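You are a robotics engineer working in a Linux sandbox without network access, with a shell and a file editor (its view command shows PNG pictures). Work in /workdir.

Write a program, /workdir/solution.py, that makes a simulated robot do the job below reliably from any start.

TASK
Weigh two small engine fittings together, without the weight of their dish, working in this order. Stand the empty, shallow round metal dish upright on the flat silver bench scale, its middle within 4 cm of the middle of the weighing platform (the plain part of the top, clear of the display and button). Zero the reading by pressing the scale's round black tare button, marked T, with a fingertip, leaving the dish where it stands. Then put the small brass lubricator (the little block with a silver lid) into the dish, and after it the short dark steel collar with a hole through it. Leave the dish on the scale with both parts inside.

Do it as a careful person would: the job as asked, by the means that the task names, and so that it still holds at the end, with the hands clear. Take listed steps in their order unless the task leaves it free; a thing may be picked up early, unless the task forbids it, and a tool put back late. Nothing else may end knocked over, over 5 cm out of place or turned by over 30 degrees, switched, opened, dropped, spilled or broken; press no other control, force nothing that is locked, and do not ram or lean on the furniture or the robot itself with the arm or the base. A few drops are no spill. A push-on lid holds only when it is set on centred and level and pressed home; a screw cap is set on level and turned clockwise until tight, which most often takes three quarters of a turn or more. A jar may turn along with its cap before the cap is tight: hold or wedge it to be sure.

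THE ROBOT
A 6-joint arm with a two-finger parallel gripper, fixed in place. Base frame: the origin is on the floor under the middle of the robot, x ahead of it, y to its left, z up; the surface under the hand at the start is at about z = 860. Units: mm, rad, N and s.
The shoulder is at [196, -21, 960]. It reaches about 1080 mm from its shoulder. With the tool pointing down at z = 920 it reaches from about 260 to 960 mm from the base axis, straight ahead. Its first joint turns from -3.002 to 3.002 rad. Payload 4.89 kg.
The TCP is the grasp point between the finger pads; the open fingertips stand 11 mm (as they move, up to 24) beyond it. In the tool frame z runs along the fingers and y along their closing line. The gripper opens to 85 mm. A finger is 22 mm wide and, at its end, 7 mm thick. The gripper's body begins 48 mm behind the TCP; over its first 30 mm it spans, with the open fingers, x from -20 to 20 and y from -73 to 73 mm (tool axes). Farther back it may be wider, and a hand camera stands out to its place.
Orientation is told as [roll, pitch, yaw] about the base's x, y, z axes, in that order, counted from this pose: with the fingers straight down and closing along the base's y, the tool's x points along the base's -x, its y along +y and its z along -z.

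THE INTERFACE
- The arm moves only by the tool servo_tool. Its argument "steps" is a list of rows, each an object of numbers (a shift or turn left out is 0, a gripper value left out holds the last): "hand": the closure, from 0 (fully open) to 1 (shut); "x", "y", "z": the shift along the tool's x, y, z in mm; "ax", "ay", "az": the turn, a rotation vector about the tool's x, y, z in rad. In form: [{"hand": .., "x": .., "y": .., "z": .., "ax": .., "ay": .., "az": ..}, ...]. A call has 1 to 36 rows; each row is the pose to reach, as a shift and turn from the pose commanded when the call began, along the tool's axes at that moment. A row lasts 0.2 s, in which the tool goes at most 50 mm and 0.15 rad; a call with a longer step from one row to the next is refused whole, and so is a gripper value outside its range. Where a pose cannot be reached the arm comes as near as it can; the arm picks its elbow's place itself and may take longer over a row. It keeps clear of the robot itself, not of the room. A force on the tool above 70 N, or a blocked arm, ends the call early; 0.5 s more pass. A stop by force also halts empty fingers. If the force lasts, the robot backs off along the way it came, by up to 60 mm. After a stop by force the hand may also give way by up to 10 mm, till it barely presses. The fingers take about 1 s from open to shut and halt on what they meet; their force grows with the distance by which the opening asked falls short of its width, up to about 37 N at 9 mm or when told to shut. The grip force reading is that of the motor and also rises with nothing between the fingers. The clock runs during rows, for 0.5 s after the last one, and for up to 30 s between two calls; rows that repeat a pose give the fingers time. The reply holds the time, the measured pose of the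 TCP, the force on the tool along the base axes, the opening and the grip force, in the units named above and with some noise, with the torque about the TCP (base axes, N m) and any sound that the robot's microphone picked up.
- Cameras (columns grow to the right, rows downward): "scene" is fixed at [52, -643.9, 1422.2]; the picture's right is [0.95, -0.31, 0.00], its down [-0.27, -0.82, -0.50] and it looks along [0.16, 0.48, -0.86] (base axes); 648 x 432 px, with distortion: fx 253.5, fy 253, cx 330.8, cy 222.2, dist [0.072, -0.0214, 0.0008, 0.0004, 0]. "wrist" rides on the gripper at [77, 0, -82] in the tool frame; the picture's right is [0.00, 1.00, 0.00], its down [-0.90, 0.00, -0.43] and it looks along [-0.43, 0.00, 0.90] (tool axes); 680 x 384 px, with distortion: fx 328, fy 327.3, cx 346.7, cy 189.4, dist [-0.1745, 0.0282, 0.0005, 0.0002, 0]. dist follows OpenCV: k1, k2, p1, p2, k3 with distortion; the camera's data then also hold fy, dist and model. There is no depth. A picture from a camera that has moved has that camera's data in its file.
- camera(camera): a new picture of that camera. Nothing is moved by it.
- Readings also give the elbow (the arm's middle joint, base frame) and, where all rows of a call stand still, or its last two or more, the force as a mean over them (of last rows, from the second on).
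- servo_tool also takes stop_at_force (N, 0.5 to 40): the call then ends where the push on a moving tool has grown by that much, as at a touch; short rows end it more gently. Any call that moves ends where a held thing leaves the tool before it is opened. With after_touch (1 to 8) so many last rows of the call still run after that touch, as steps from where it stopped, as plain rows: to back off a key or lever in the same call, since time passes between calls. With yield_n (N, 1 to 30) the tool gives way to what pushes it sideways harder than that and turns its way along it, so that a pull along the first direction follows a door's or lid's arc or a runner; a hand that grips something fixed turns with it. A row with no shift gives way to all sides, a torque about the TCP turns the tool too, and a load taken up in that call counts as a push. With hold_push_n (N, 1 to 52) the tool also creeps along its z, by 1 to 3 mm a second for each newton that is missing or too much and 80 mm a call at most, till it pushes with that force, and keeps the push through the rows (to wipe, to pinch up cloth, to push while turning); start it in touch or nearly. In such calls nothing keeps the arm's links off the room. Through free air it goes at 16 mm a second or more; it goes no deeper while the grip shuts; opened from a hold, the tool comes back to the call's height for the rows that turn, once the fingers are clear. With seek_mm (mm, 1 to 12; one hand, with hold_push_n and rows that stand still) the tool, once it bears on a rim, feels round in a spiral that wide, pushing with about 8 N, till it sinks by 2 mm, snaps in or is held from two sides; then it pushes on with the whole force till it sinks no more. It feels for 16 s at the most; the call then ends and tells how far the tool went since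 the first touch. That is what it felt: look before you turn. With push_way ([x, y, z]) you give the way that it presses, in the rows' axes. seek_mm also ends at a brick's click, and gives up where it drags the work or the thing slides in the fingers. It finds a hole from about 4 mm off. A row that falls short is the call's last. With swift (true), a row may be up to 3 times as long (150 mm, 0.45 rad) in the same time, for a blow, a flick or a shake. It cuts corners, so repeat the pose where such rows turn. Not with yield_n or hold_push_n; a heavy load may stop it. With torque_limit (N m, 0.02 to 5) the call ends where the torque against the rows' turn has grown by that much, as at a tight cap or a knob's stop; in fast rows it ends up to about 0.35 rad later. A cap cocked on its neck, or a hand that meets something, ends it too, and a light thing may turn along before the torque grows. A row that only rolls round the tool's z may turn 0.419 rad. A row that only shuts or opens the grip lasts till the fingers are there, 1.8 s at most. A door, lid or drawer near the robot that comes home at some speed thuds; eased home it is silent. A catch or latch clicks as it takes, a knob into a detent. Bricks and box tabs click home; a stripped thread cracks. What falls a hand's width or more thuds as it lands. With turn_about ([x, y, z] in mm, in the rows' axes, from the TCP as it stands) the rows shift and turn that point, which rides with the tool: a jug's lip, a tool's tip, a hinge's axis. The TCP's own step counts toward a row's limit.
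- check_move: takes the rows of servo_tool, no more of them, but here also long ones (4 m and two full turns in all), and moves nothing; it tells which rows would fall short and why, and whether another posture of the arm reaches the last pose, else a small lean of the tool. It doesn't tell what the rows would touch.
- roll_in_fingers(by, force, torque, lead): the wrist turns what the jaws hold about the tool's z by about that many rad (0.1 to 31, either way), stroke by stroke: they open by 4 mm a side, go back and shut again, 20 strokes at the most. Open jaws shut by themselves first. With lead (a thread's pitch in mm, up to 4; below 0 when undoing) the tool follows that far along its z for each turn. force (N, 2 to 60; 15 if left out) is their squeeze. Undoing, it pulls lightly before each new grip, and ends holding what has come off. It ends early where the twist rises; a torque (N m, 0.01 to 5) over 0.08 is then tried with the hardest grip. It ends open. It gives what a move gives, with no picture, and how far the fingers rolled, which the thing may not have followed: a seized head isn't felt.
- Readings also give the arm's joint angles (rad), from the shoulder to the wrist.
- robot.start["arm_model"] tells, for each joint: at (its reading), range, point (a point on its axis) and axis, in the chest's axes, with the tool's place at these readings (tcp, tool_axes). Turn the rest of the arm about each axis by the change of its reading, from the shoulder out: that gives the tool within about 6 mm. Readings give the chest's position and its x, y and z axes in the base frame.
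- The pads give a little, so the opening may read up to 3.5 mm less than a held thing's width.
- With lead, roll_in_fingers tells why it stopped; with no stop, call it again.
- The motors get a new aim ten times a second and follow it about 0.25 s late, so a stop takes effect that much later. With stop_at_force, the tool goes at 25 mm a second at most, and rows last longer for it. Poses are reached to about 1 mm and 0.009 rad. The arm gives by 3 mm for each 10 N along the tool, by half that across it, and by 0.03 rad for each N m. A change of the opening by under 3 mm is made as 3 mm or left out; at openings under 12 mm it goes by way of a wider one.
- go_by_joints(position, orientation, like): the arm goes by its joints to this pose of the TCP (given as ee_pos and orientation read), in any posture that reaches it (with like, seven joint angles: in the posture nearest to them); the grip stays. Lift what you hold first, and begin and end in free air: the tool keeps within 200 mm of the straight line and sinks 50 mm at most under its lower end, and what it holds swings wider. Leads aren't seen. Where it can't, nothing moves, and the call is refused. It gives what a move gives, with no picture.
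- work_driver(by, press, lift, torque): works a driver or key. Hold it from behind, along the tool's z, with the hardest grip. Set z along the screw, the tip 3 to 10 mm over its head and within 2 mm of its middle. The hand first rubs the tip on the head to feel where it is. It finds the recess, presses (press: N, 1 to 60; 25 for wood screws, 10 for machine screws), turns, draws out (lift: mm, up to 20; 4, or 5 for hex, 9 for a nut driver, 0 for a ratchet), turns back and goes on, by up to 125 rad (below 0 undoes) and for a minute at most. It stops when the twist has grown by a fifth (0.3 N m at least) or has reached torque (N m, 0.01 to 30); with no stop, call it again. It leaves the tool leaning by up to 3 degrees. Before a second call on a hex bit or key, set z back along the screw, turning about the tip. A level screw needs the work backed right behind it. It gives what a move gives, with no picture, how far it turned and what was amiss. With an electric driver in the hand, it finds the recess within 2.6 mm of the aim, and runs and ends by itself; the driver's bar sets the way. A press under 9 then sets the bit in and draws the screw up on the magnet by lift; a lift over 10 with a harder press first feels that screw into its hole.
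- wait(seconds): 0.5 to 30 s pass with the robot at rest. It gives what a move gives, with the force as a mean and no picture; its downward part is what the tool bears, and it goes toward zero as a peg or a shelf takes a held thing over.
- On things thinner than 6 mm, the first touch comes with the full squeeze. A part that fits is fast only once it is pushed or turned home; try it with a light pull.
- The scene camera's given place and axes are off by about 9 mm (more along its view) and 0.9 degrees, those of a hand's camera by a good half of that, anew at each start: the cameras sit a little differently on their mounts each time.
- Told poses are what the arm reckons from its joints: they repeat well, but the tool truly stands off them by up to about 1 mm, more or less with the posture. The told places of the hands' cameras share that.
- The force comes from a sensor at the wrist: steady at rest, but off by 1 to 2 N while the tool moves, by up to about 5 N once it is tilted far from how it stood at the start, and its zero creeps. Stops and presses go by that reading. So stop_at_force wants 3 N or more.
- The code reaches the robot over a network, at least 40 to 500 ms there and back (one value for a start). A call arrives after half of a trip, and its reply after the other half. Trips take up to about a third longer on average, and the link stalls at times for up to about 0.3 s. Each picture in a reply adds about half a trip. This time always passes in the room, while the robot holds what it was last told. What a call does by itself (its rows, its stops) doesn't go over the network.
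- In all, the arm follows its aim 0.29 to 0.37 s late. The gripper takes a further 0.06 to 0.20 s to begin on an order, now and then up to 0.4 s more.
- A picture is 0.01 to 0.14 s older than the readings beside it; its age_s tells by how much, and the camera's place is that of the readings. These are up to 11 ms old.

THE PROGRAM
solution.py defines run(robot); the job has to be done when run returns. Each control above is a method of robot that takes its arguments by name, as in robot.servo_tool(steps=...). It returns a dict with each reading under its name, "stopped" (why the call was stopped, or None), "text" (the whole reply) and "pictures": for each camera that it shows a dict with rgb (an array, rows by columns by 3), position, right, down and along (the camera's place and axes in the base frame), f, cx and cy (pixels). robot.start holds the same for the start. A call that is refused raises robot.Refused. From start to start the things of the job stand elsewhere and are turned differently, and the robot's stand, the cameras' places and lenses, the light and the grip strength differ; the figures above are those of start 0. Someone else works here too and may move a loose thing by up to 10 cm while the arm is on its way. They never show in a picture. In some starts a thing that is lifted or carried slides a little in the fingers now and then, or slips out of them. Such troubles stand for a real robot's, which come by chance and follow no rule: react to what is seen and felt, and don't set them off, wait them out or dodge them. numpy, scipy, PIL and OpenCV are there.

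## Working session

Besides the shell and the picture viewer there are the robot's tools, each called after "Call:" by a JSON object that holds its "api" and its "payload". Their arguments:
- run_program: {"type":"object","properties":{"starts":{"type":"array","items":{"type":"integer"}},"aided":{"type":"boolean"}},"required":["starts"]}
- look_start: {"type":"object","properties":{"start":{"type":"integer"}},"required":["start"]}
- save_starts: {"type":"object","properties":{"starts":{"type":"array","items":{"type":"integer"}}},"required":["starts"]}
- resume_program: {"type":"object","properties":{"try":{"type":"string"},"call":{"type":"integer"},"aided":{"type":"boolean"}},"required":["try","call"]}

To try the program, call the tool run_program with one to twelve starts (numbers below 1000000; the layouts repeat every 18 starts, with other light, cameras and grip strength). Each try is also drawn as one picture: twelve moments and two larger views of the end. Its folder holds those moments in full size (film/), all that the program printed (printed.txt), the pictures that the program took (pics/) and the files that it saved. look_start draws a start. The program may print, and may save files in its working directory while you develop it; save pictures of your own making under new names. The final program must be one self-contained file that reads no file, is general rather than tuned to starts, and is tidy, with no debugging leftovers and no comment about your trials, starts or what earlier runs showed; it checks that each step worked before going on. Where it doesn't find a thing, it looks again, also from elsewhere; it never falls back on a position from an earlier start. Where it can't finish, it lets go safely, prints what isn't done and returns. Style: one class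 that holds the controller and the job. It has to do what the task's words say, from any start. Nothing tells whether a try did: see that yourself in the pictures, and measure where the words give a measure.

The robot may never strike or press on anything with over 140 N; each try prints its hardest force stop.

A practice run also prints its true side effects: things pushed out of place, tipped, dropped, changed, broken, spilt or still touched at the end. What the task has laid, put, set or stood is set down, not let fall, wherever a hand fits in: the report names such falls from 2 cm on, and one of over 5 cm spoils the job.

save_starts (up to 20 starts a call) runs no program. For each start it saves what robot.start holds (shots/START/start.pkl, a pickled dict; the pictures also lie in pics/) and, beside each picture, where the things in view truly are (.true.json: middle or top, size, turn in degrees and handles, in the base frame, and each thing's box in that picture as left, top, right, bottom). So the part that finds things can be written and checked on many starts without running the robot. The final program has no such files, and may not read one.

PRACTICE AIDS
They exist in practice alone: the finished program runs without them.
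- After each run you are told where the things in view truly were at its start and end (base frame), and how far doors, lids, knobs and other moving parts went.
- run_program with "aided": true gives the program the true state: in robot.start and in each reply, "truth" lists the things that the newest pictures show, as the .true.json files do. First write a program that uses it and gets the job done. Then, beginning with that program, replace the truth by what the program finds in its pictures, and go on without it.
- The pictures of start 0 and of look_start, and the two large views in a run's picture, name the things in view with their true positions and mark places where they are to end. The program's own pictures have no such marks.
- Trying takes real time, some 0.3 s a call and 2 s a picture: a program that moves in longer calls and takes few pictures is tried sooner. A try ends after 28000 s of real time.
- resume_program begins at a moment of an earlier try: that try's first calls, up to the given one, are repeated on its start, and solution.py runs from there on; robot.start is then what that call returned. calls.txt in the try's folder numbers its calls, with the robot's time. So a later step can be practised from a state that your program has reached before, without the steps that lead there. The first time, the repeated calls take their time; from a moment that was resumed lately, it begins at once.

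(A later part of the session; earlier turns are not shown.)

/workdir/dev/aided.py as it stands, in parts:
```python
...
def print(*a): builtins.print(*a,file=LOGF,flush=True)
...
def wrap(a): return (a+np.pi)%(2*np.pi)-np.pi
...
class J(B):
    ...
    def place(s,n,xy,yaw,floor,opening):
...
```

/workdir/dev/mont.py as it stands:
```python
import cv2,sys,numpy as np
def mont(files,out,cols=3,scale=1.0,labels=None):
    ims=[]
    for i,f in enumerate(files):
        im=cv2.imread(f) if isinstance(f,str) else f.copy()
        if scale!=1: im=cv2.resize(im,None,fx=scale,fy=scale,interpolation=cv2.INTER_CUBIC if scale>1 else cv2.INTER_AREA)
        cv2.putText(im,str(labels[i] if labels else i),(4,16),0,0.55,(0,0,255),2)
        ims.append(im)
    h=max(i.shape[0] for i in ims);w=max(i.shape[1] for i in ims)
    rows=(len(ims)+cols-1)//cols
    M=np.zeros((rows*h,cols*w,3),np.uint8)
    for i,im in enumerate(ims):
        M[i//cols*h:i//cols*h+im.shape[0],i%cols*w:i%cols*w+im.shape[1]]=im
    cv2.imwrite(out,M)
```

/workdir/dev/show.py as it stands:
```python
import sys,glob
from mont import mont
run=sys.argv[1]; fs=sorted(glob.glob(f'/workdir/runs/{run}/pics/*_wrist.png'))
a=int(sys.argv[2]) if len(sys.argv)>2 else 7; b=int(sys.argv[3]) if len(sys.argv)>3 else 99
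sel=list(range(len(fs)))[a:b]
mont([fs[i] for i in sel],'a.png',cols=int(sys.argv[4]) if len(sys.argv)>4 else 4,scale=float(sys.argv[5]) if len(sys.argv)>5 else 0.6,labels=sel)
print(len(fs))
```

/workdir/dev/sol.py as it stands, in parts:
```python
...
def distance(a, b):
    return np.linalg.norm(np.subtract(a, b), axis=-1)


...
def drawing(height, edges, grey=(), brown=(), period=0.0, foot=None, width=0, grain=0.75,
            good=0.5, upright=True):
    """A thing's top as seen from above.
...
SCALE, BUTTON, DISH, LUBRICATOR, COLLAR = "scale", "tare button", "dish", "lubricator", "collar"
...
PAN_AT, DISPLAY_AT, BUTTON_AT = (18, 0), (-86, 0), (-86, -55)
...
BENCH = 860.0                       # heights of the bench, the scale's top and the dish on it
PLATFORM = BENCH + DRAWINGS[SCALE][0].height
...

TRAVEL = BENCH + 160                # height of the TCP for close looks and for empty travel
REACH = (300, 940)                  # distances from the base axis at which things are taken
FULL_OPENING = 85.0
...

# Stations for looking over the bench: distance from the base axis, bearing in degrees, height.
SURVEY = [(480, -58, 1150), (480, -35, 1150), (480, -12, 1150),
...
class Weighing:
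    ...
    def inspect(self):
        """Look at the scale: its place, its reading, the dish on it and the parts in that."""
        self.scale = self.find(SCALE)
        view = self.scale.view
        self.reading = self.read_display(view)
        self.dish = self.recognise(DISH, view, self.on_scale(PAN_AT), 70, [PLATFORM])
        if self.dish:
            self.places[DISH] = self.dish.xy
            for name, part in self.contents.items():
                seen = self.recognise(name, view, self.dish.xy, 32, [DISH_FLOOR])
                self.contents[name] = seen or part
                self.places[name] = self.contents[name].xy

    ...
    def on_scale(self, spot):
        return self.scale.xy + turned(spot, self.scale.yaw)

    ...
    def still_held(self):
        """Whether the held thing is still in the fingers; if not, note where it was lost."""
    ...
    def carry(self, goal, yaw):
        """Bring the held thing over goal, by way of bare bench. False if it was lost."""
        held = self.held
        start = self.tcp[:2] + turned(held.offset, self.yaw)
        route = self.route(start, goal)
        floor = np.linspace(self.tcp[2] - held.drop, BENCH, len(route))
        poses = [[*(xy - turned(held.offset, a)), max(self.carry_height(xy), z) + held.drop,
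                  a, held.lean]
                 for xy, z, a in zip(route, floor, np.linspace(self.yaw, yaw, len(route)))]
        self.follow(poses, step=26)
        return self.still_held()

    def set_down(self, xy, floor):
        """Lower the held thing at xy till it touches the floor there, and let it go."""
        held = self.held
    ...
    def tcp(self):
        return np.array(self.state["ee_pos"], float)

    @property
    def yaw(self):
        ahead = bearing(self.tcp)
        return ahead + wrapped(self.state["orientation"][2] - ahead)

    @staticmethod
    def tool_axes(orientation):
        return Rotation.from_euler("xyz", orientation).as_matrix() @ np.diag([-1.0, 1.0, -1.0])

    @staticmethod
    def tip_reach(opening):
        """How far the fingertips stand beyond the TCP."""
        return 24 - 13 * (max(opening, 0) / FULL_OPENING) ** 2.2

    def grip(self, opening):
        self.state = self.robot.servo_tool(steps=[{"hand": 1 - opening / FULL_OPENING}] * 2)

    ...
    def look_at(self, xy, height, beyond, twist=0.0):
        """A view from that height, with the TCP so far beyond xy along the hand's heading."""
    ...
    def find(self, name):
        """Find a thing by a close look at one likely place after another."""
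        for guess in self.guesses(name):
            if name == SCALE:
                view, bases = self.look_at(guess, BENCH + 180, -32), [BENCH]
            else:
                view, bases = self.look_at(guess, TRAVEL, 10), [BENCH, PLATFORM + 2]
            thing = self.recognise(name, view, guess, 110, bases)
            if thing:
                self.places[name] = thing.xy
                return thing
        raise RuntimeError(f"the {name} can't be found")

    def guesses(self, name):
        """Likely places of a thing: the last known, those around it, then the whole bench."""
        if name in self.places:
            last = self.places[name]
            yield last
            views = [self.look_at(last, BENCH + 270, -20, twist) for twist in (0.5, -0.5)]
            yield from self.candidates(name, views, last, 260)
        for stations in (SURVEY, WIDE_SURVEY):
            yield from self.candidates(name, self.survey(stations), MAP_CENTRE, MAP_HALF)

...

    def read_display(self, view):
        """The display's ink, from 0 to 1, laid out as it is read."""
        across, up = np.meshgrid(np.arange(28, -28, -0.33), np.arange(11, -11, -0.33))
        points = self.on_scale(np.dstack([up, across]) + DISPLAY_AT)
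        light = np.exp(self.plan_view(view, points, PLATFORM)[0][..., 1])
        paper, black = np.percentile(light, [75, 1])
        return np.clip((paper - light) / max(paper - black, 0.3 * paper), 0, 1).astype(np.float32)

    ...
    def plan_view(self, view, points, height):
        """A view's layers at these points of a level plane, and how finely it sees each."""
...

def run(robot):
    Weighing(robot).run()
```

View /workdir/dev/a.png

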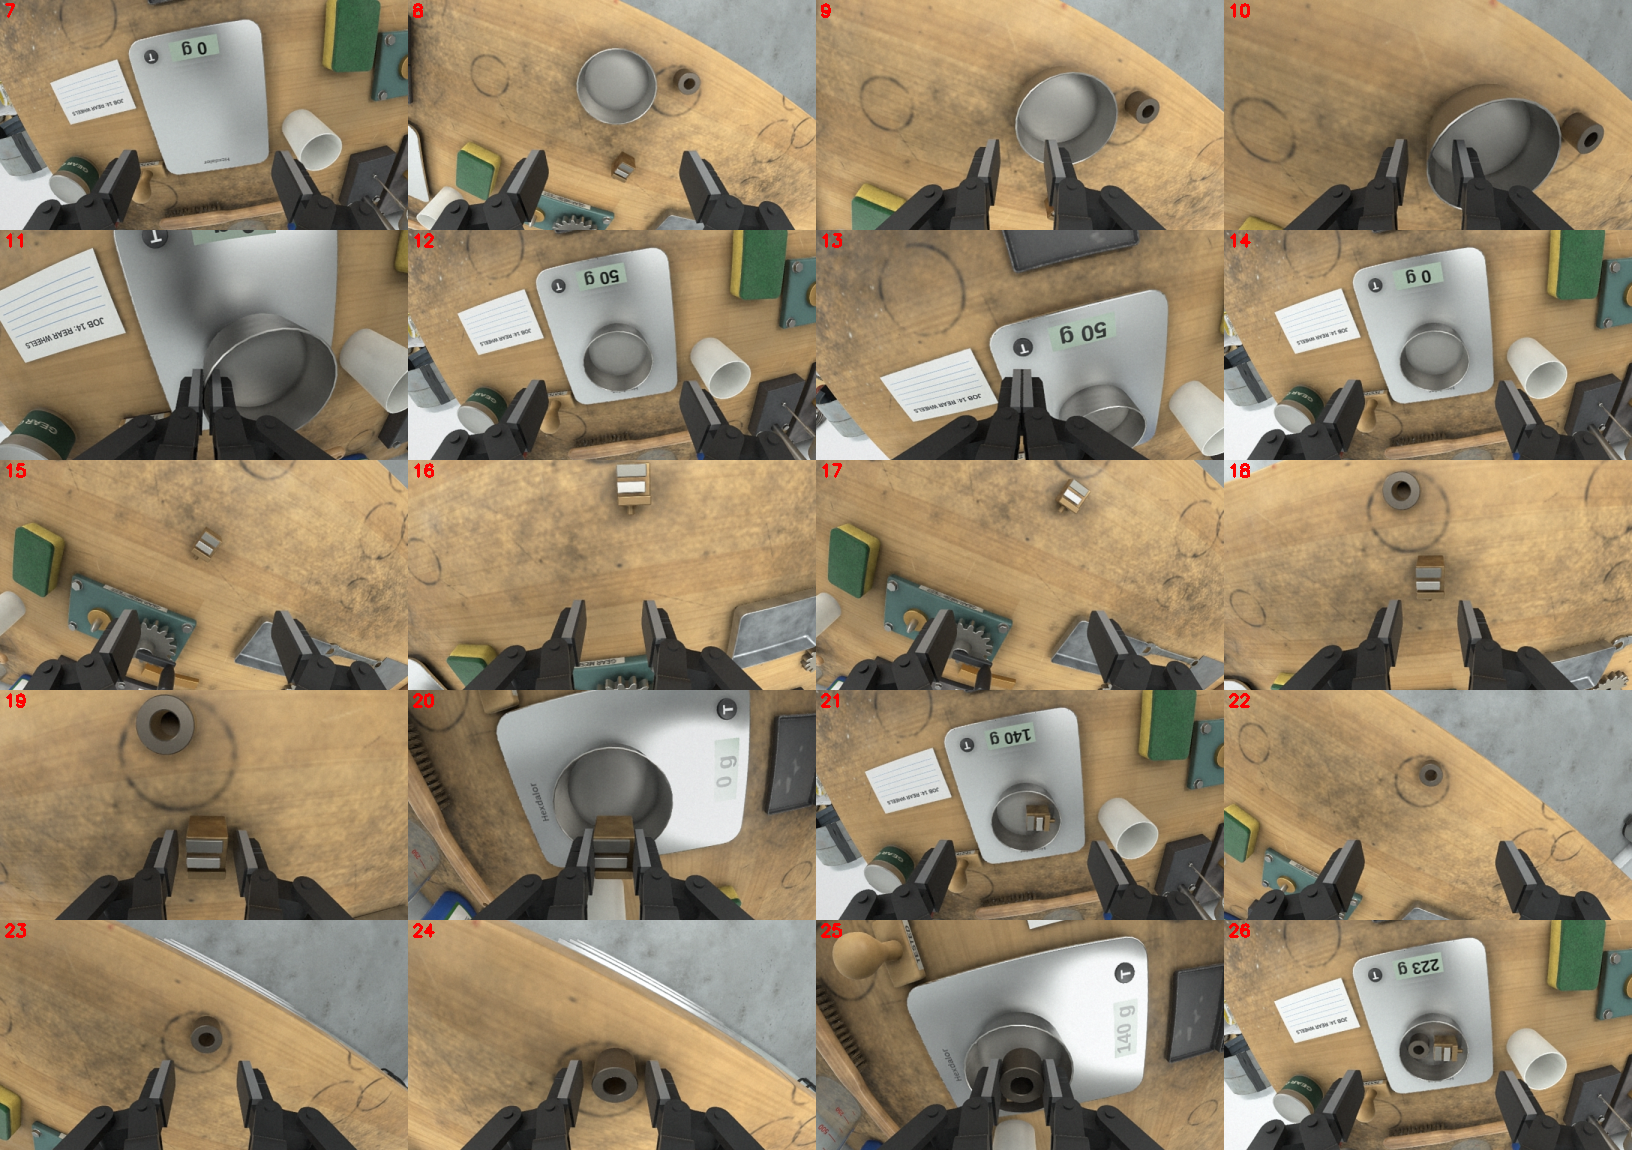

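Call:
{"api": "run_program", "payload": {"starts": [30,31,33,34,35,18]}}

```text
start 30: the program ran to its end; ended at 187 s after 82 calls; force stops 0; side effects: none; picture: runs/009_start30/film.png
truly, at the start (base frame, mm): weighing dish middle [674.0, -288.0, 878.0], turned -44.0 degrees; bench scale pan top [478.0, -749.0, 878.0], turned -140.0 degrees; bench scale tare button middle [369.0, -705.0, 879.0], slid to -0.0 (shut 0.0, open 2.0); brass lubricator middle [397.0, -410.0, 875.0], turned 152.0 degrees; dark spacer collar middle [421.0, -492.0, 871.0], turned 129.0 degrees; ink pad middle [332.0, -561.0, 868.0], turned -140.0 degrees; sponge middle [578.0, -542.0, 876.0]; vice jaw middle [54.0, -573.0, 930.0], slid to 0.0 (shut 0.0, open 80.0)
truly, at the end (base frame, mm): weighing dish middle [479.0, -749.0, 896.0], turned -79.0 degrees; bench scale pan top [478.0, -749.0, 878.0], turned -140.0 degrees; bench scale tare button middle [369.0, -705.0, 879.0], slid to -0.0 (shut 0.0, open 2.0); brass lubricator middle [463.0, -760.0, 897.0], turned 123.0 degrees; dark spacer collar middle [494.0, -738.0, 893.0], turned 93.0 degrees; bench scale middle [467.0, -735.0, 869.0], turned -140.0 degrees; pot of small nuts middle [612.0, -690.0, 898.0], turned -140.0 degrees; rubber stamp middle [440.0, -889.0, 899.0], turned -140.0 degrees; job card middle [305.0, -807.0, 861.0], turned -137.0 degrees; sponge middle [578.0, -542.0, 876.0]; ink pad middle [332.0, -561.0, 868.0], turned -140.0 degrees; wire brush middle [605.0, -906.0, 880.0], turned -136.0 degrees; grease tin lid middle [327.0, -972.0, 913.0], turned -120.0 degrees; grease tin middle [327.0, -972.0, 888.0], turned -120.0 degrees; gauge lifting knob middle [812.0, -686.0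, 1041.0], slid to -0.0 (shut 0.0, open 24.0); water jug middle [695.0, -974.0, 932.0], turned -140.0 degrees
truly, parts that move: bench scale tare button slides from 0 (shut) to 2 (open) mm: -0 at the start, -0 to 1.6 on the way, -0 at the end; vice jaw slides from 0 (shut) to 80 (open) mm: 0 at the start, 0 to 0 on the way, 0 at the end; vice screw bar turns from 0 (shut) to 200 (open) degrees: 0 at the start, 0 to 0 on the way, 0 at the end; mesh rig crank turns from 0 (shut) to 360 (open) degrees: 0 at the start, 0 to 0 on the way, 0 at the end; gauge lifting knob slides from 0 (shut) to 24 (open) mm: -0 at the start, -0 to -0 on the way, -0 at the end; let-off valve turns from 0 (shut) to 90 (open) degrees: 0 at the start, 0 to 0 on the way, 0 at the end
Done: stand the dish on the scale
Done: zero the reading
Done: put the lubricator into the dish
The collar slipped out of the fingers
Done: put the collar into the dish

start 31: the program ran to its end; ended at 176 s after 72 calls; force stops 0; side effects: none; picture: runs/009_start31/film.png
truly, at the start (base frame, mm): weighing dish middle [314.0, -342.0, 878.0], turned -103.0 degrees; bench scale pan top [420.0, -715.0, 878.0], turned -139.0 degrees; bench scale tare button middle [311.0, -672.0, 879.0], slid to -0.0 (shut 0.0, open 2.0); brass lubricator middle [352.0, -439.0, 875.0], turned 74.0 degrees; dark spacer collar middle [484.0, -229.0, 871.0], turned -21.0 degrees; mesh rig crank middle [713.0, -413.0, 900.0], turned to 0.0 degrees (shut 0.0, open 360.0); sponge middle [519.0, -508.0, 876.0]
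truly, at the end (base frame, mm): weighing dish middle [421.0, -715.0, 896.0], turned -112.0 degrees; bench scale pan top [420.0, -715.0, 878.0], turned -139.0 degrees; bench scale tare button middle [311.0, -672.0, 879.0], slid to -0.0 (shut 0.0, open 2.0); brass lubricator middle [404.0, -725.0, 897.0], turned 120.0 degrees; dark spacer collar middle [435.0, -706.0, 893.0], turned 45.0 degrees; bench scale middle [409.0, -702.0, 869.0], turned -139.0 degrees; pot of small nuts middle [554.0, -656.0, 898.0], turned -139.0 degrees; rubber stamp middle [383.0, -856.0, 899.0], turned -139.0 degrees; job card middle [247.0, -775.0, 861.0], turned -136.0 degrees; sponge middle [519.0, -508.0, 876.0]; ink pad middle [273.0, -528.0, 868.0], turned -139.0 degrees; wire brush middle [548.0, -872.0, 880.0], turned -135.0 degrees; grease tin lid middle [270.0, -940.0, 913.0], turned -119.0 degrees; grease tin middle [270.0, -940.0, 888.0], turned -119.0 degrees; gauge lifting knob middle [754.0, -650.0, 1041.0], slid to -0.0 (shut 0.0, open 24.0); primer tin lid middle [342.0, -1023.0, 913.0], turned -119.0 degrees
truly, parts that move: bench scale tare button slides from 0 (shut) to 2 (open) mm: -0 at the start, -0 to 1.7 on the way, -0 at the end; mesh rig crank turns from 0 (shut) to 360 (open) degrees: 0 at the start, 0 to 0 on the way, 0 at the end; vice jaw slides from 0 (shut) to 80 (open) mm: 0 at the start, 0 to 0 on the way, 0 at the end; vice screw bar turns from 0 (shut) to 200 (open) degrees: 0 at the start, 0 to 0 on the way, 0 at the end; test pump lever turns from 0 (shut) to 40 (open) degrees: -0 at the start, -0 to -0 on the way, -0 at the end; gauge lifting knob slides from 0 (shut) to 24 (open) mm: -0 at the start, -0 to -0 on the way, -0 at the end; let-off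 valve turns from 0 (shut) to 90 (open) degrees: 0 at the start, 0 to 0 on the way, 0 at the end; pump ram slides from 0 (shut) to 32 (open) mm: 0 at the start, 0 to 0 on the way, 0 at the end
Done: stand the dish on the scale
Done: zero the reading
Done: put the lubricator into the dish
Done: put the collar into the dish

start 33: the program ran to its end; ended at 190 s after 72 calls; force stops 0; side effects: none; picture: runs/009_start33/film.png
truly, at the start (base frame, mm): weighing dish middle [387.0, -321.0, 878.0], turned -112.0 degrees; bench scale pan top [499.0, -732.0, 878.0], turned -133.0 degrees; bench scale tare button middle [386.0, -700.0, 879.0], slid to -0.0 (shut 0.0, open 2.0); brass lubricator middle [484.0, -544.0, 875.0], turned 8.0 degrees; dark spacer collar middle [587.0, -302.0, 871.0], turned 6.0 degrees; ink pad middle [333.0, -561.0, 868.0], turned -133.0 degrees; sponge middle [576.0, -516.0, 876.0]; vice jaw middle [58.0, -603.0, 930.0], slid to 0.0 (shut 0.0, open 80.0); bench scale middle [486.0, -720.0, 869.0], turned -133.0 degrees; pot of small nuts middle [626.0, -659.0, 898.0], turned -133.0 degrees
truly, at the end (base frame, mm): weighing dish middle [498.0, -732.0, 896.0], turned -127.0 degrees; bench scale pan top [499.0, -732.0, 878.0], turned -133.0 degrees; bench scale tare button middle [386.0, -700.0, 879.0], slid to -0.0 (shut 0.0, open 2.0); brass lubricator middle [514.0, -722.0, 897.0], turned -56.0 degrees; dark spacer collar middle [483.0, -741.0, 893.0], turned 65.0 degrees; bench scale middle [486.0, -720.0, 869.0], turned -133.0 degrees; pot of small nuts middle [626.0, -659.0, 898.0], turned -133.0 degrees; rubber stamp middle [476.0, -875.0, 899.0], turned -133.0 degrees; job card middle [333.0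, -808.0, 861.0], turned -130.0 degrees; sponge middle [576.0, -516.0, 876.0]; ink pad middle [333.0, -561.0, 868.0], turned -133.0 degrees; wire brush middle [642.0, -875.0, 880.0], turned -129.0 degrees; grease tin lid middle [372.0, -970.0, 913.0], turned -113.0 degrees; grease tin middle [372.0, -970.0, 888.0], turned -113.0 degrees; gauge lifting knob middle [824.0, -634.0, 1041.0], slid to -0.0 (shut 0.0, open 24.0); primer tin lid middle [452.0, -1046.0, 913.0], turned -113.0 degrees
truly, parts that move: bench scale tare button slides from 0 (shut) to 2 (open) mm: -0 at the start, -0 to 1.6 on the way, -0 at the end; vice jaw slides from 0 (shut) to 80 (open) mm: 0 at the start, 0 to 0 on the way, 0 at the end; vice screw bar turns from 0 (shut) to 200 (open) degrees: 0 at the start, 0 to 0 on the way, 0 at the end; mesh rig crank turns from 0 (shut) to 360 (open) degrees: 0 at the start, 0 to 0 on the way, 0 at the end; top tool chest drawer slides from 0 (shut) to 375 (open) mm: 0 at the start, 0 to 0 on the way, 0 at the end; gauge lifting knob slides from 0 (shut) to 24 (open) mm: -0 at the start, -0 to -0 on the way, -0 at the end; degreaser spray trigger turns from 0 (shut) to 20 (open) degrees: -0 at the start, -0 to -0 on the way, -0 at the end; let-off valve turns from 0 (shut) to 90 (open) degrees: 0 at the start, 0 to 0 on the way, 0 at the end
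Done: stand the dish on the scale
Done: zero the reading
Done: put the lubricator into the dish
Done: put the collar into the dish

start 34: the program ran to its end; ended at 244 s after 104 calls; force stops 0; side effects: none; picture: runs/009_start34/film.png
truly, at the start (base frame, mm): weighing dish middle [638.0, -301.0, 878.0], turned 91.0 degrees; bench scale pan top [472.0, -763.0, 878.0], turned -140.0 degrees; bench scale tare button middle [363.0, -719.0, 879.0], slid to -0.0 (shut 0.0, open 2.0); brass lubricator middle [344.0, -429.0, 875.0], turned 178.0 degrees; dark spacer collar middle [464.0, -312.0, 871.0], turned -2.0 degrees; sponge middle [574.0, -557.0, 876.0]; ink pad middle [327.0, -574.0, 868.0], turned -140.0 degrees; mesh rig crank middle [770.0, -466.0, 900.0], turned to 0.0 degrees (shut 0.0, open 360.0)
truly, at the end (base frame, mm): weighing dish middle [473.0, -764.0, 896.0], turned 58.0 degrees; bench scale pan top [472.0, -763.0, 878.0], turned -140.0 degrees; bench scale tare button middle [363.0, -719.0, 879.0], slid to -0.0 (shut 0.0, open 2.0); brass lubricator middle [457.0, -774.0, 897.0], turned 122.0 degrees; dark spacer collar middle [488.0, -752.0, 893.0], turned 114.0 degrees; bench scale middle [461.0, -750.0, 869.0], turned -140.0 degrees; pot of small nuts middle [607.0, -706.0, 898.0], turned -140.0 degrees; rubber stamp middle [433.0, -903.0, 899.0], turned -140.0 degrees; job card middle [298.0, -820.0, 861.0], turned -137.0 degrees; sponge middle [574.0, -557.0, 876.0]; ink pad middle [327.0, -574.0, 868.0], turned -140.0 degrees; wire brush middle [598.0, -922.0, 880.0], turned -136.0 degrees; grease tin lid middle [319.0, -985.0, 913.0], turned -120.0 degrees; grease tin middle [319.0, -985.0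, 888.0], turned -120.0 degrees; gauge lifting knob middle [806.0, -703.0, 1041.0], slid to -0.0 (shut 0.0, open 24.0); primer tin lid middle [389.0, -1070.0, 913.0], turned -120.0 degrees
truly, parts that move: bench scale tare button slides from 0 (shut) to 2 (open) mm: -0 at the start, -0 to 1.1 on the way, -0 at the end; mesh rig crank turns from 0 (shut) to 360 (open) degrees: 0 at the start, 0 to 0 on the way, 0 at the end; vice jaw slides from 0 (shut) to 80 (open) mm: 0 at the start, 0 to 0 on the way, 0 at the end; vice screw bar turns from 0 (shut) to 200 (open) degrees: 0 at the start, 0 to 0 on the way, 0 at the end; gauge lifting knob slides from 0 (shut) to 24 (open) mm: -0 at the start, -0 to -0 on the way, -0 at the end; test pump lever turns from 0 (shut) to 40 (open) degrees: -0 at the start, -0 to -0 on the way, -0 at the end; pump ram slides from 0 (shut) to 32 (open) mm: 0 at the start, 0 to 0 on the way, 0 at the end
Done: stand the dish on the scale
Done: zero the reading
The lubricator slipped out of the fingers
Done: put the lubricator into the dish
The collar slipped out of the fingers
The collar slipped out of the fingers
Done: put the collar into the dish

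start 35: the program ran to its end; ended at 176 s after 72 calls; force stops 0; side effects: none; picture: runs/009_start35/film.png
truly, at the start (base frame, mm): weighing dish middle [488.0, -399.0, 878.0], turned -157.0 degrees; bench scale pan top [504.0, -710.0, 878.0], turned -137.0 degrees; bench scale tare button middle [393.0, -672.0, 879.0], slid to -0.0 (shut 0.0, open 2.0); brass lubricator middle [272.0, -410.0, 875.0], turned 68.0 degrees; dark spacer collar middle [715.0, -301.0, 871.0], turned 51.0 degrees; ink pad middle [348.0, -530.0, 868.0], turned -137.0 degrees; sponge middle [593.0, -499.0, 876.0]; bench scale middle [492.0, -697.0, 869.0], turned -137.0 degrees; pot of small nuts middle [635.0, -645.0, 898.0], turned -137.0 degrees; vice jaw middle [71.0, -557.0, 930.0], slid to 0.0 (shut 0.0, open 80.0); mesh rig crank middle [783.0, -395.0, 900.0], turned to 0.0 degrees (shut 0.0, open 360.0)
truly, at the end (base frame, mm): weighing dish middle [505.0, -708.0, 896.0], turned -171.0 degrees; bench scale pan top [504.0, -710.0, 878.0], turned -137.0 degrees; bench scale tare button middle [393.0, -672.0, 879.0], slid to -0.0 (shut 0.0, open 2.0); brass lubricator middle [490.0, -720.0, 897.0], turned 126.0 degrees; dark spacer collar middle [521.0, -696.0, 893.0], turned 121.0 degrees; bench scale middle [492.0, -697.0, 869.0], turned -137.0 degrees; pot of small nuts middle [635.0, -645.0, 898.0], turned -137.0 degrees; rubber stamp middle [473.0, -852.0, 899.0], turned -137.0 degrees; job card middle [334.0, -777.0, 861.0], turned -134.0 degrees; sponge middle [593.0, -499.0, 876.0]; ink pad middle [348.0, -530.0, 868.0], turned -137.0 degrees; wire brush middle [639.0, -861.0, 880.0], turned -133.0 degrees; grease tin lid middle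 [364.0, -941.0, 913.0], turned -117.0 degrees; grease tin middle [364.0, -941.0, 888.0], turned -117.0 degrees; gauge lifting knob middle [834.0, -630.0, 1041.0], slid to -0.0 (shut 0.0, open 24.0); primer tin lid middle [439.0, -1021.0, 913.0], turned -117.0 degrees
truly, parts that move: bench scale tare button slides from 0 (shut) to 2 (open) mm: -0 at the start, -0 to 1.5 on the way, -0 at the end; vice jaw slides from 0 (shut) to 80 (open) mm: 0 at the start, 0 to 0 on the way, 0 at the end; mesh rig crank turns from 0 (shut) to 360 (open) degrees: 0 at the start, 0 to 0 on the way, 0 at the end; vice screw bar turns from 0 (shut) to 200 (open) degrees: 0 at the start, 0 to 0 on the way, 0 at the end; gauge lifting knob slides from 0 (shut) to 24 (open) mm: -0 at the start, -0 to -0 on the way, -0 at the end; test pump lever turns from 0 (shut) to 40 (open) degrees: -0 at the start, -0 to -0 on the way, -0 at the end; top tool chest drawer slides from 0 (shut) to 375 (open) mm: 0 at the start, 0 to 0 on the way, 0 at the end; pump ram slides from 0 (shut) to 32 (open) mm: 0 at the start, 0 to 0 on the way, 0 at the end
Done: stand the dish on the scale
Done: zero the reading
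Done: put the lubricator into the dish
Done: put the collar into the dish

start 18: the program ran to its end; ended at 228 s after 102 calls; force stops 0; side effects: none; picture: runs/009_start18/film.png
truly, at the start (base frame, mm): weighing dish middle [478.0, -156.0, 878.0], turned 22.0 degrees; bench scale pan top [532.0, -650.0, 878.0], turned -132.0 degrees; brass lubricator middle [644.0, -186.0, 875.0], turned -105.0 degrees; dark spacer collar middle [597.0, -209.0, 871.0], turned -31.0 degrees
truly, at the end (base frame, mm): weighing dish middle [532.0, -649.0, 896.0], turned -9.0 degrees; bench scale pan top [532.0, -650.0, 878.0], turned -132.0 degrees; bench scale tare button middle [418.0, -621.0, 879.0], slid to -0.0 (shut 0.0, open 2.0); brass lubricator middle [548.0, -634.0, 897.0], turned -51.0 degrees; dark spacer collar middle [519.0, -659.0, 893.0], turned 28.0 degrees; bench scale middle [518.0, -638.0, 869.0], turned -132.0 degrees; pot of small nuts middle [657.0, -575.0, 898.0], turned -132.0 degrees; rubber stamp middle [512.0, -794.0, 899.0], turned -132.0 degrees; job card middle [367.0, -731.0, 861.0], turned -129.0 degrees; sponge middle [604.0, -432.0, 876.0]; ink pad middle [362.0, -483.0, 868.0], turned -132.0 degrees; wire brush middle [678.0, -789.0, 880.0], turned -128.0 degrees; grease tin lid middle [411.0, -891.0, 913.0], turned -112.0 degrees; grease tin middle [411.0, -891.0, 888.0], turned -112.0 degrees; gauge lifting knob middle [854.0, -544.0, 1041.0], slid to -0.0 (shut 0.0, open 24.0); primer tin lid middle [492.0, -965.0, 913.0], turned -112.0 degrees
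truly, parts that move: vice jaw slides from 0 (shut) to 80 (open) mm: 0 at the start, 0 to 0 on the way, 0 at the end; vice screw bar turns from 0 (shut) to 200 (open) degrees: 0 at the start, 0 to 0 on the way, 0 at the end; bench scale tare button slides from 0 (shut) to 2 (open) mm: -0 at the start, -0 to 0.9 on the way, -0 at the end; mesh rig crank turns from 0 (shut) to 360 (open) degrees: 0 at the start, 0 to 0 on the way, 0 at the end; test pump lever turns from 0 (shut) to 40 (open) degrees: -0 at the start, -0 to -0 on the way, -0 at the end; pump ram slides from 0 (shut) to 32 (open) mm: 0 at the start, 0 to 0 on the way, 0 at the end; gauge lifting knob slides from 0 (shut) to 24 (open) mm: -0 at the start, -0 to -0 on the way, -0 at the end; let-off valve turns from 0 (shut) to 90 (open) degrees: 0 at the start, 0 to 0 on the way, 0 at the end
Done: stand the dish on the scale
Done: zero the reading
The lubricator slipped out of the fingers
Done: put the lubricator into the dish
The collar slipped out of the fingers
The collar slipped out of the fingers
Done: put the collar into the dish
```

```bash
cd /workdir/dev; python3 show.py 009_start34 14 99 5 0.5; cp a.png b.png; python3 show.py 009_start18 14 99 5 0.5; tr '\n' ';' < ../runs/009_start34/calls.txt | sed 's/servo_tool/s/g;s/camera/C/g;s/ s / /g'
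```

```text
34
34
1 3.0 s;2 3.2 C;3 5.8 s;4 6.0 C;5 8.6 s;6 8.8 C;7 11.3 s;8 11.5 C;9 14.2 s;10 14.4 C;11 17.1 s;12 17.3 C;13 37.3 s;14 37.5 C;15 44.5 s;16 44.7 C;17 46.8 s;18 47.0 C;19 49.4 s;20 52.6 s;21 52.8 C;22 54.7 s;23 56.8 s;24 62.6 s;25 62.8 C;26 64.8 s;27 69.1 s;28 70.6 s;29 72.8 s;30 74.9 s;31 75.1 C;32 80.6 s;33 80.8 C;34 84.0 s;35 88.7 s;36 90.7 s;37 93.0 s;38 93.2 C;39 99.3 s;40 99.5 C;41 106.9 s;42 107.1 C;43 111.1 s;44 114.8 s;45 115.0 C;46 117.0 s;47 119.0 s;48 120.8 s;49 122.6 s;50 125.8 s;51 126.0 C;52 133.0 s;53 133.2 C;54 137.0 s;55 140.7 s;56 140.9 C;57 142.9 s;58 144.9 s;59 150.0 s;60 150.2 C;61 152.0 s;62 158.7 s;63 160.2 s;64 162.4 s;65 166.7 s;66 166.8 C;67 173.8 s;68 173.9 C;69 176.1 s;70 176.2 C;71 178.2 s;72 181.9 s;73 182.1 C;74 184.0 s;75 185.9 s;76 187.7 s;77 189.8 s;78 189.9 C;79 192.0 s;80 192.2 C;81 194.3 s;82 197.9 s;83 198.1 C;84 199.8 s;85 201.9 s;86 204.2 s;87 206.1 s;88 209.1 s;89 209.3 C;90 211.6 s;91 211.8 C;92 213.8 s;93 217.5 s;94 217.6 C;95 219.6 s;96 221.7 s;97 225.9 s;98 226.1 C;99 227.9 s;100 234.8 s;101 236.5 s;102 238.8 s;103 243.2 s;104 243.4 C;
```

View /workdir/dev/b.png

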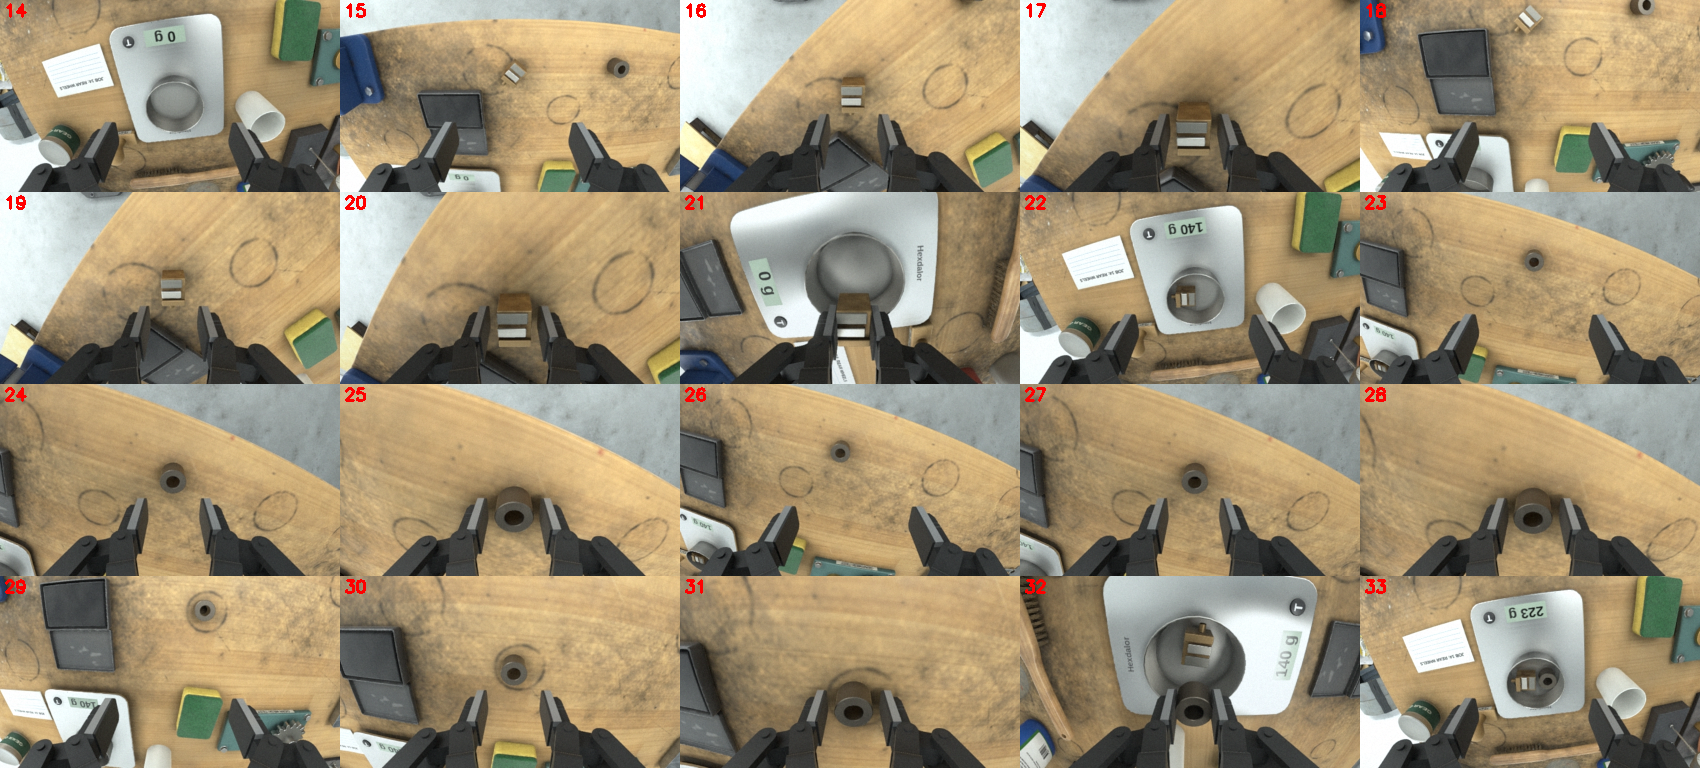

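View /workdir/dev/a.png

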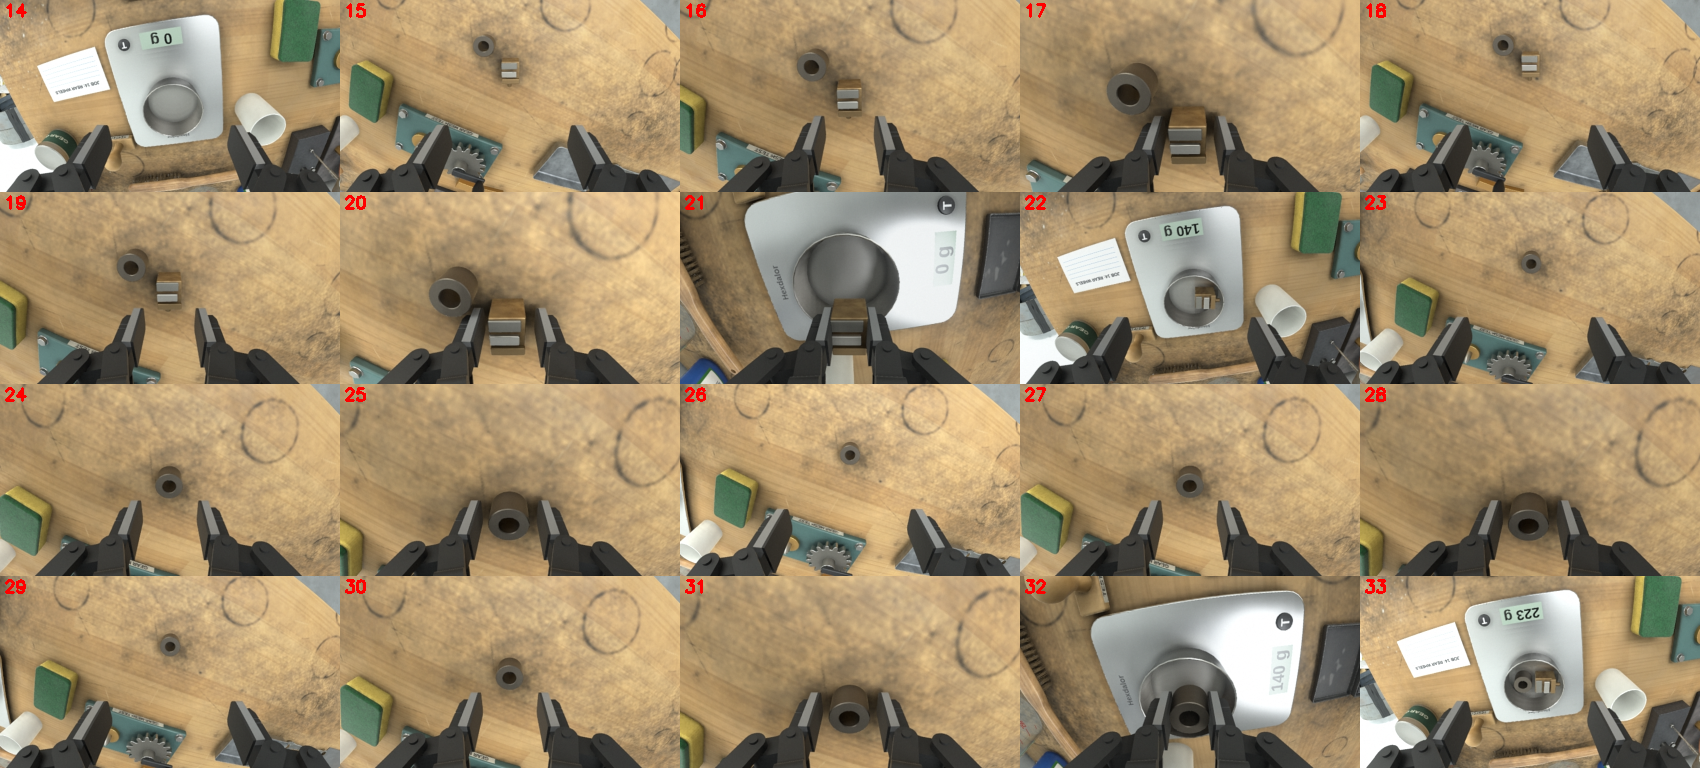

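```bash
cd /workdir/dev; df -h . | tail -1; cat ../runs/009_start34/pics/002_wrist.json | tr -d '\n ' | cut -c1-700; echo; python3 - <<'E'
import cv2,glob,numpy as np
from mont import mont
ims=[]
for run,idx in (('008_start1',(20,25,21)),('009_start34',(21,32,22)),('009_start18',(21,32,22))):
    fs=sorted(glob.glob(f'/workdir/runs/{run}/pics/*_wrist.png'))
    for i in idx: ims.append(cv2.imread(fs[i]))
a=ims[0][60:180,500:570]; print(np.percentile(a[...,1],[1,5,25,50,75,99]))
a=ims[0][90:165,520:548]; print(np.percentile(a[...,1],[1,5,25,50,75,99]))
a=ims[1][95:165,510:535]; print(np.percentile(a[...,1],[1,5,25,50,75,99]))
E
```

```text
/dev/vda        252G  2.0G   80G   3% /
{"position":[212.8,-342.9,1230.4],"right":[0.8488,0.5288,-0.0008],"down":[0.4786,-0.7675,0.4265],"along":[0.225,-0.3624,-0.9045],"f":328.0,"cx":346.7,"cy":189.4,"fy":327.3,"dist":[-0.1745,0.0282,0.0005,0.0002,0],"model":"radial","age_s":0.022}

[112. 167. 218. 226. 230. 235.]
[170. 176. 203. 220. 224. 229.]
[105.49 121.   227.   239.   248.   252.  ]
```

```bash
cd /workdir; python3 - <<'E'
s=open('solution.py').read()
old=s[s.index("    def read_display(self, view):"):s.index("    @staticmethod\n    def shows_zero")]
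new='''    def read_display(self):
        """The display's ink, from 0 to 1, laid out as it is read. Glare is avoided from aside."""
        across, up = np.meshgrid(np.arange(28, -28, -0.33), np.arange(11, -11, -0.33))
        points = self.on_scale(np.dstack([up, across]) + DISPLAY_AT)
        readings = []
        for twist in (0, 0.9, -0.9):
            view = self.look_at(self.scale.xy, *SCALE_LOOK, twist) if twist else self.scale.view
            light = np.exp(self.plan_view(view, points, PLATFORM)[0][..., 1])
            paper, black = np.percentile(light, [75, 1])
            ink = np.clip((paper - light) / max(paper - black, 0.1 * paper), 0, 1)
            readings.append(Record(ink=ink.astype(np.float32), contrast=1 - black / paper))
            if readings[-1].contrast > 0.35:
                break
        return max(readings, key=lambda reading: reading.contrast).ink

'''
s=s.replace(old,new)
s=s.replace('''        view = self.scale.view
        self.reading = self.read_display(view)
''','''        view = self.scale.view
        self.reading = self.read_display()
''')
s=s.replace('''            if name == SCALE:
                view, bases = self.look_at(guess, BENCH + 180, -32), [BENCH]
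            else:
                view, bases = self.look_at(guess, TRAVEL, 10), [BENCH, PLATFORM + 2]
''','''            if name == SCALE:
                view, bases = self.look_at(guess, *SCALE_LOOK), [BENCH]
            else:
                view, bases = self.look_at(guess, *CLOSE_LOOK), [BENCH, PLATFORM + 2]
''')
s=s.replace("self.look_at(last, BENCH + 270, -20, twist)","self.look_at(last, *HIGH_LOOK, twist)")
s=s.replace('''TRAVEL = BENCH + 160                # height of the TCP for close looks and for empty travel
''','''TRAVEL = BENCH + 160                # height of the TCP for empty travel
''')
s=s.replace('''# Stations for looking over the bench''','''# Looks at one place: the TCP's height, and how far it stands beyond that place.
CLOSE_LOOK, SCALE_LOOK, HIGH_LOOK = (TRAVEL, 10), (BENCH + 180, -32), (BENCH + 270, -20)

# Stations for looking over the bench''')
s=s.replace('''        self.follow(poses, step=26)
        return self.still_held()
''','''        self.follow(poses, step=26)
        if self.still_held() and distance(self.tcp, poses[-1][:3]) > 15:
            raise RuntimeError(f"the {held.thing.name} couldn't be carried all the way")
        return bool(self.held)
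''')
open('solution.py','w').write(s)
E
cp solution.py dev/sol.py
cat > dev/wrap.py <<'E'


# ---------------- development wrapper
import pickle
class Spy:
    def __init__(s, robot):
        s.r=robot; s.start=robot.start; s.Refused=robot.Refused; s.log=[('start',None,s.strip(robot.start))]
    def strip(s,r):
        r=dict(r); r['pictures']={k:v for k,v in r.get('pictures',{}).items() if k=='wrist'}; return r
    def servo_tool(s,**k):
        r=s.r.servo_tool(**k); s.log.append(('servo',k,s.strip(r))); return r
    def camera(s,**k):
        r=s.r.camera(**k); s.log.append(('camera',k,s.strip(r))); return r
NOTES=[]
class Dev(Weighing):
    drops={}
    def note(self,*a): NOTES.append((len(self.robot.log)-1,)+a)
    def recognise(self,name,view,centre,radius,bases):
        t=super().recognise(name,view,centre,radius,bases)
        self.note('rec',name,t and (round(t.score,2),t.xy.round(1).tolist(),round(t.yaw,2),t.base,t.drawing.upright)); return t
    def still_there(self,thing,view,radius,share):
        t=super().still_there(thing,view,radius,0)
        self.note('still',thing.name,radius,t and (round(t.score,2),round(share*thing.drawing.good,2),t.xy.round(1).tolist()))
        return t if t and t.score>share*thing.drawing.good else None
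    def route(self,start,goal):
        r=super().route(start,goal); self.note('route',self.held.thing.name,r.round().tolist()); self.last_route=r; return r
    def follow(self,poses,step=45,opening=None,touch=None):
        if step==26 and self.held and self.drops.get(self.held.thing.name):
            left=self.drops[self.held.thing.name].pop(0)
            d=distance(self.last_route,self.last_route[-1]); i=int(np.argmin(abs(d-left)))
            super().follow(poses[:i+1],step=26)
            self.grip(self.held.width+(16 if self.held.thing.name==DISH else 8)); self.robot.r.wait(seconds=1)
            self.state=dict(self.state); w=self.state['grip_width']; self.state['grip_width']=0.0
            print('test drop',self.held.thing.name,'%.0f from goal'%d[i],self.tcp.round())
            return False
        return super().follow(poses,step,opening,touch)
def run(robot):
    spy=Spy(robot); w=Dev(spy); w.drops=DROPS(robot)
    try: w.run()
    finally: pickle.dump((spy.log,NOTES,w.mount),open('log.pkl','wb'))
E
cat > dev/mk.sh <<'E'
#!/bin/sh
# mk.sh 'python expr giving drops dict'  -> wrapper build ; mk.sh pure -> final
cd /workdir
if [ "$1" = pure ]; then cp dev/sol.py solution.py; else
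python3 - "$1" <<'P'
import sys
s=open('dev/sol.py').read(); s=s[:s.index('def run(robot):')]
open('solution.py','w').write(s+open('dev/wrap.py').read()+'\ndef DROPS(robot):\n    rng=np.random.default_rng(int(abs(sum(robot.start["pictures"]["scene"]["position"]))*10))\n    return '+sys.argv[1]+'\n')
P
fi
E
chmod +x dev/mk.sh; dev/mk.sh '{DISH:[rng.uniform(60,190)],LUBRICATOR:[rng.uniform(60,170)],COLLAR:[rng.uniform(50,170)]}'; tail -5 solution.py
```

```text
    finally: pickle.dump((spy.log,NOTES,w.mount),open('log.pkl','wb'))

def DROPS(robot):
    rng=np.random.default_rng(int(abs(sum(robot.start["pictures"]["scene"]["position"]))*10))
    return {DISH:[rng.uniform(60,190)],LUBRICATOR:[rng.uniform(60,170)],COLLAR:[rng.uniform(50,170)]}
```

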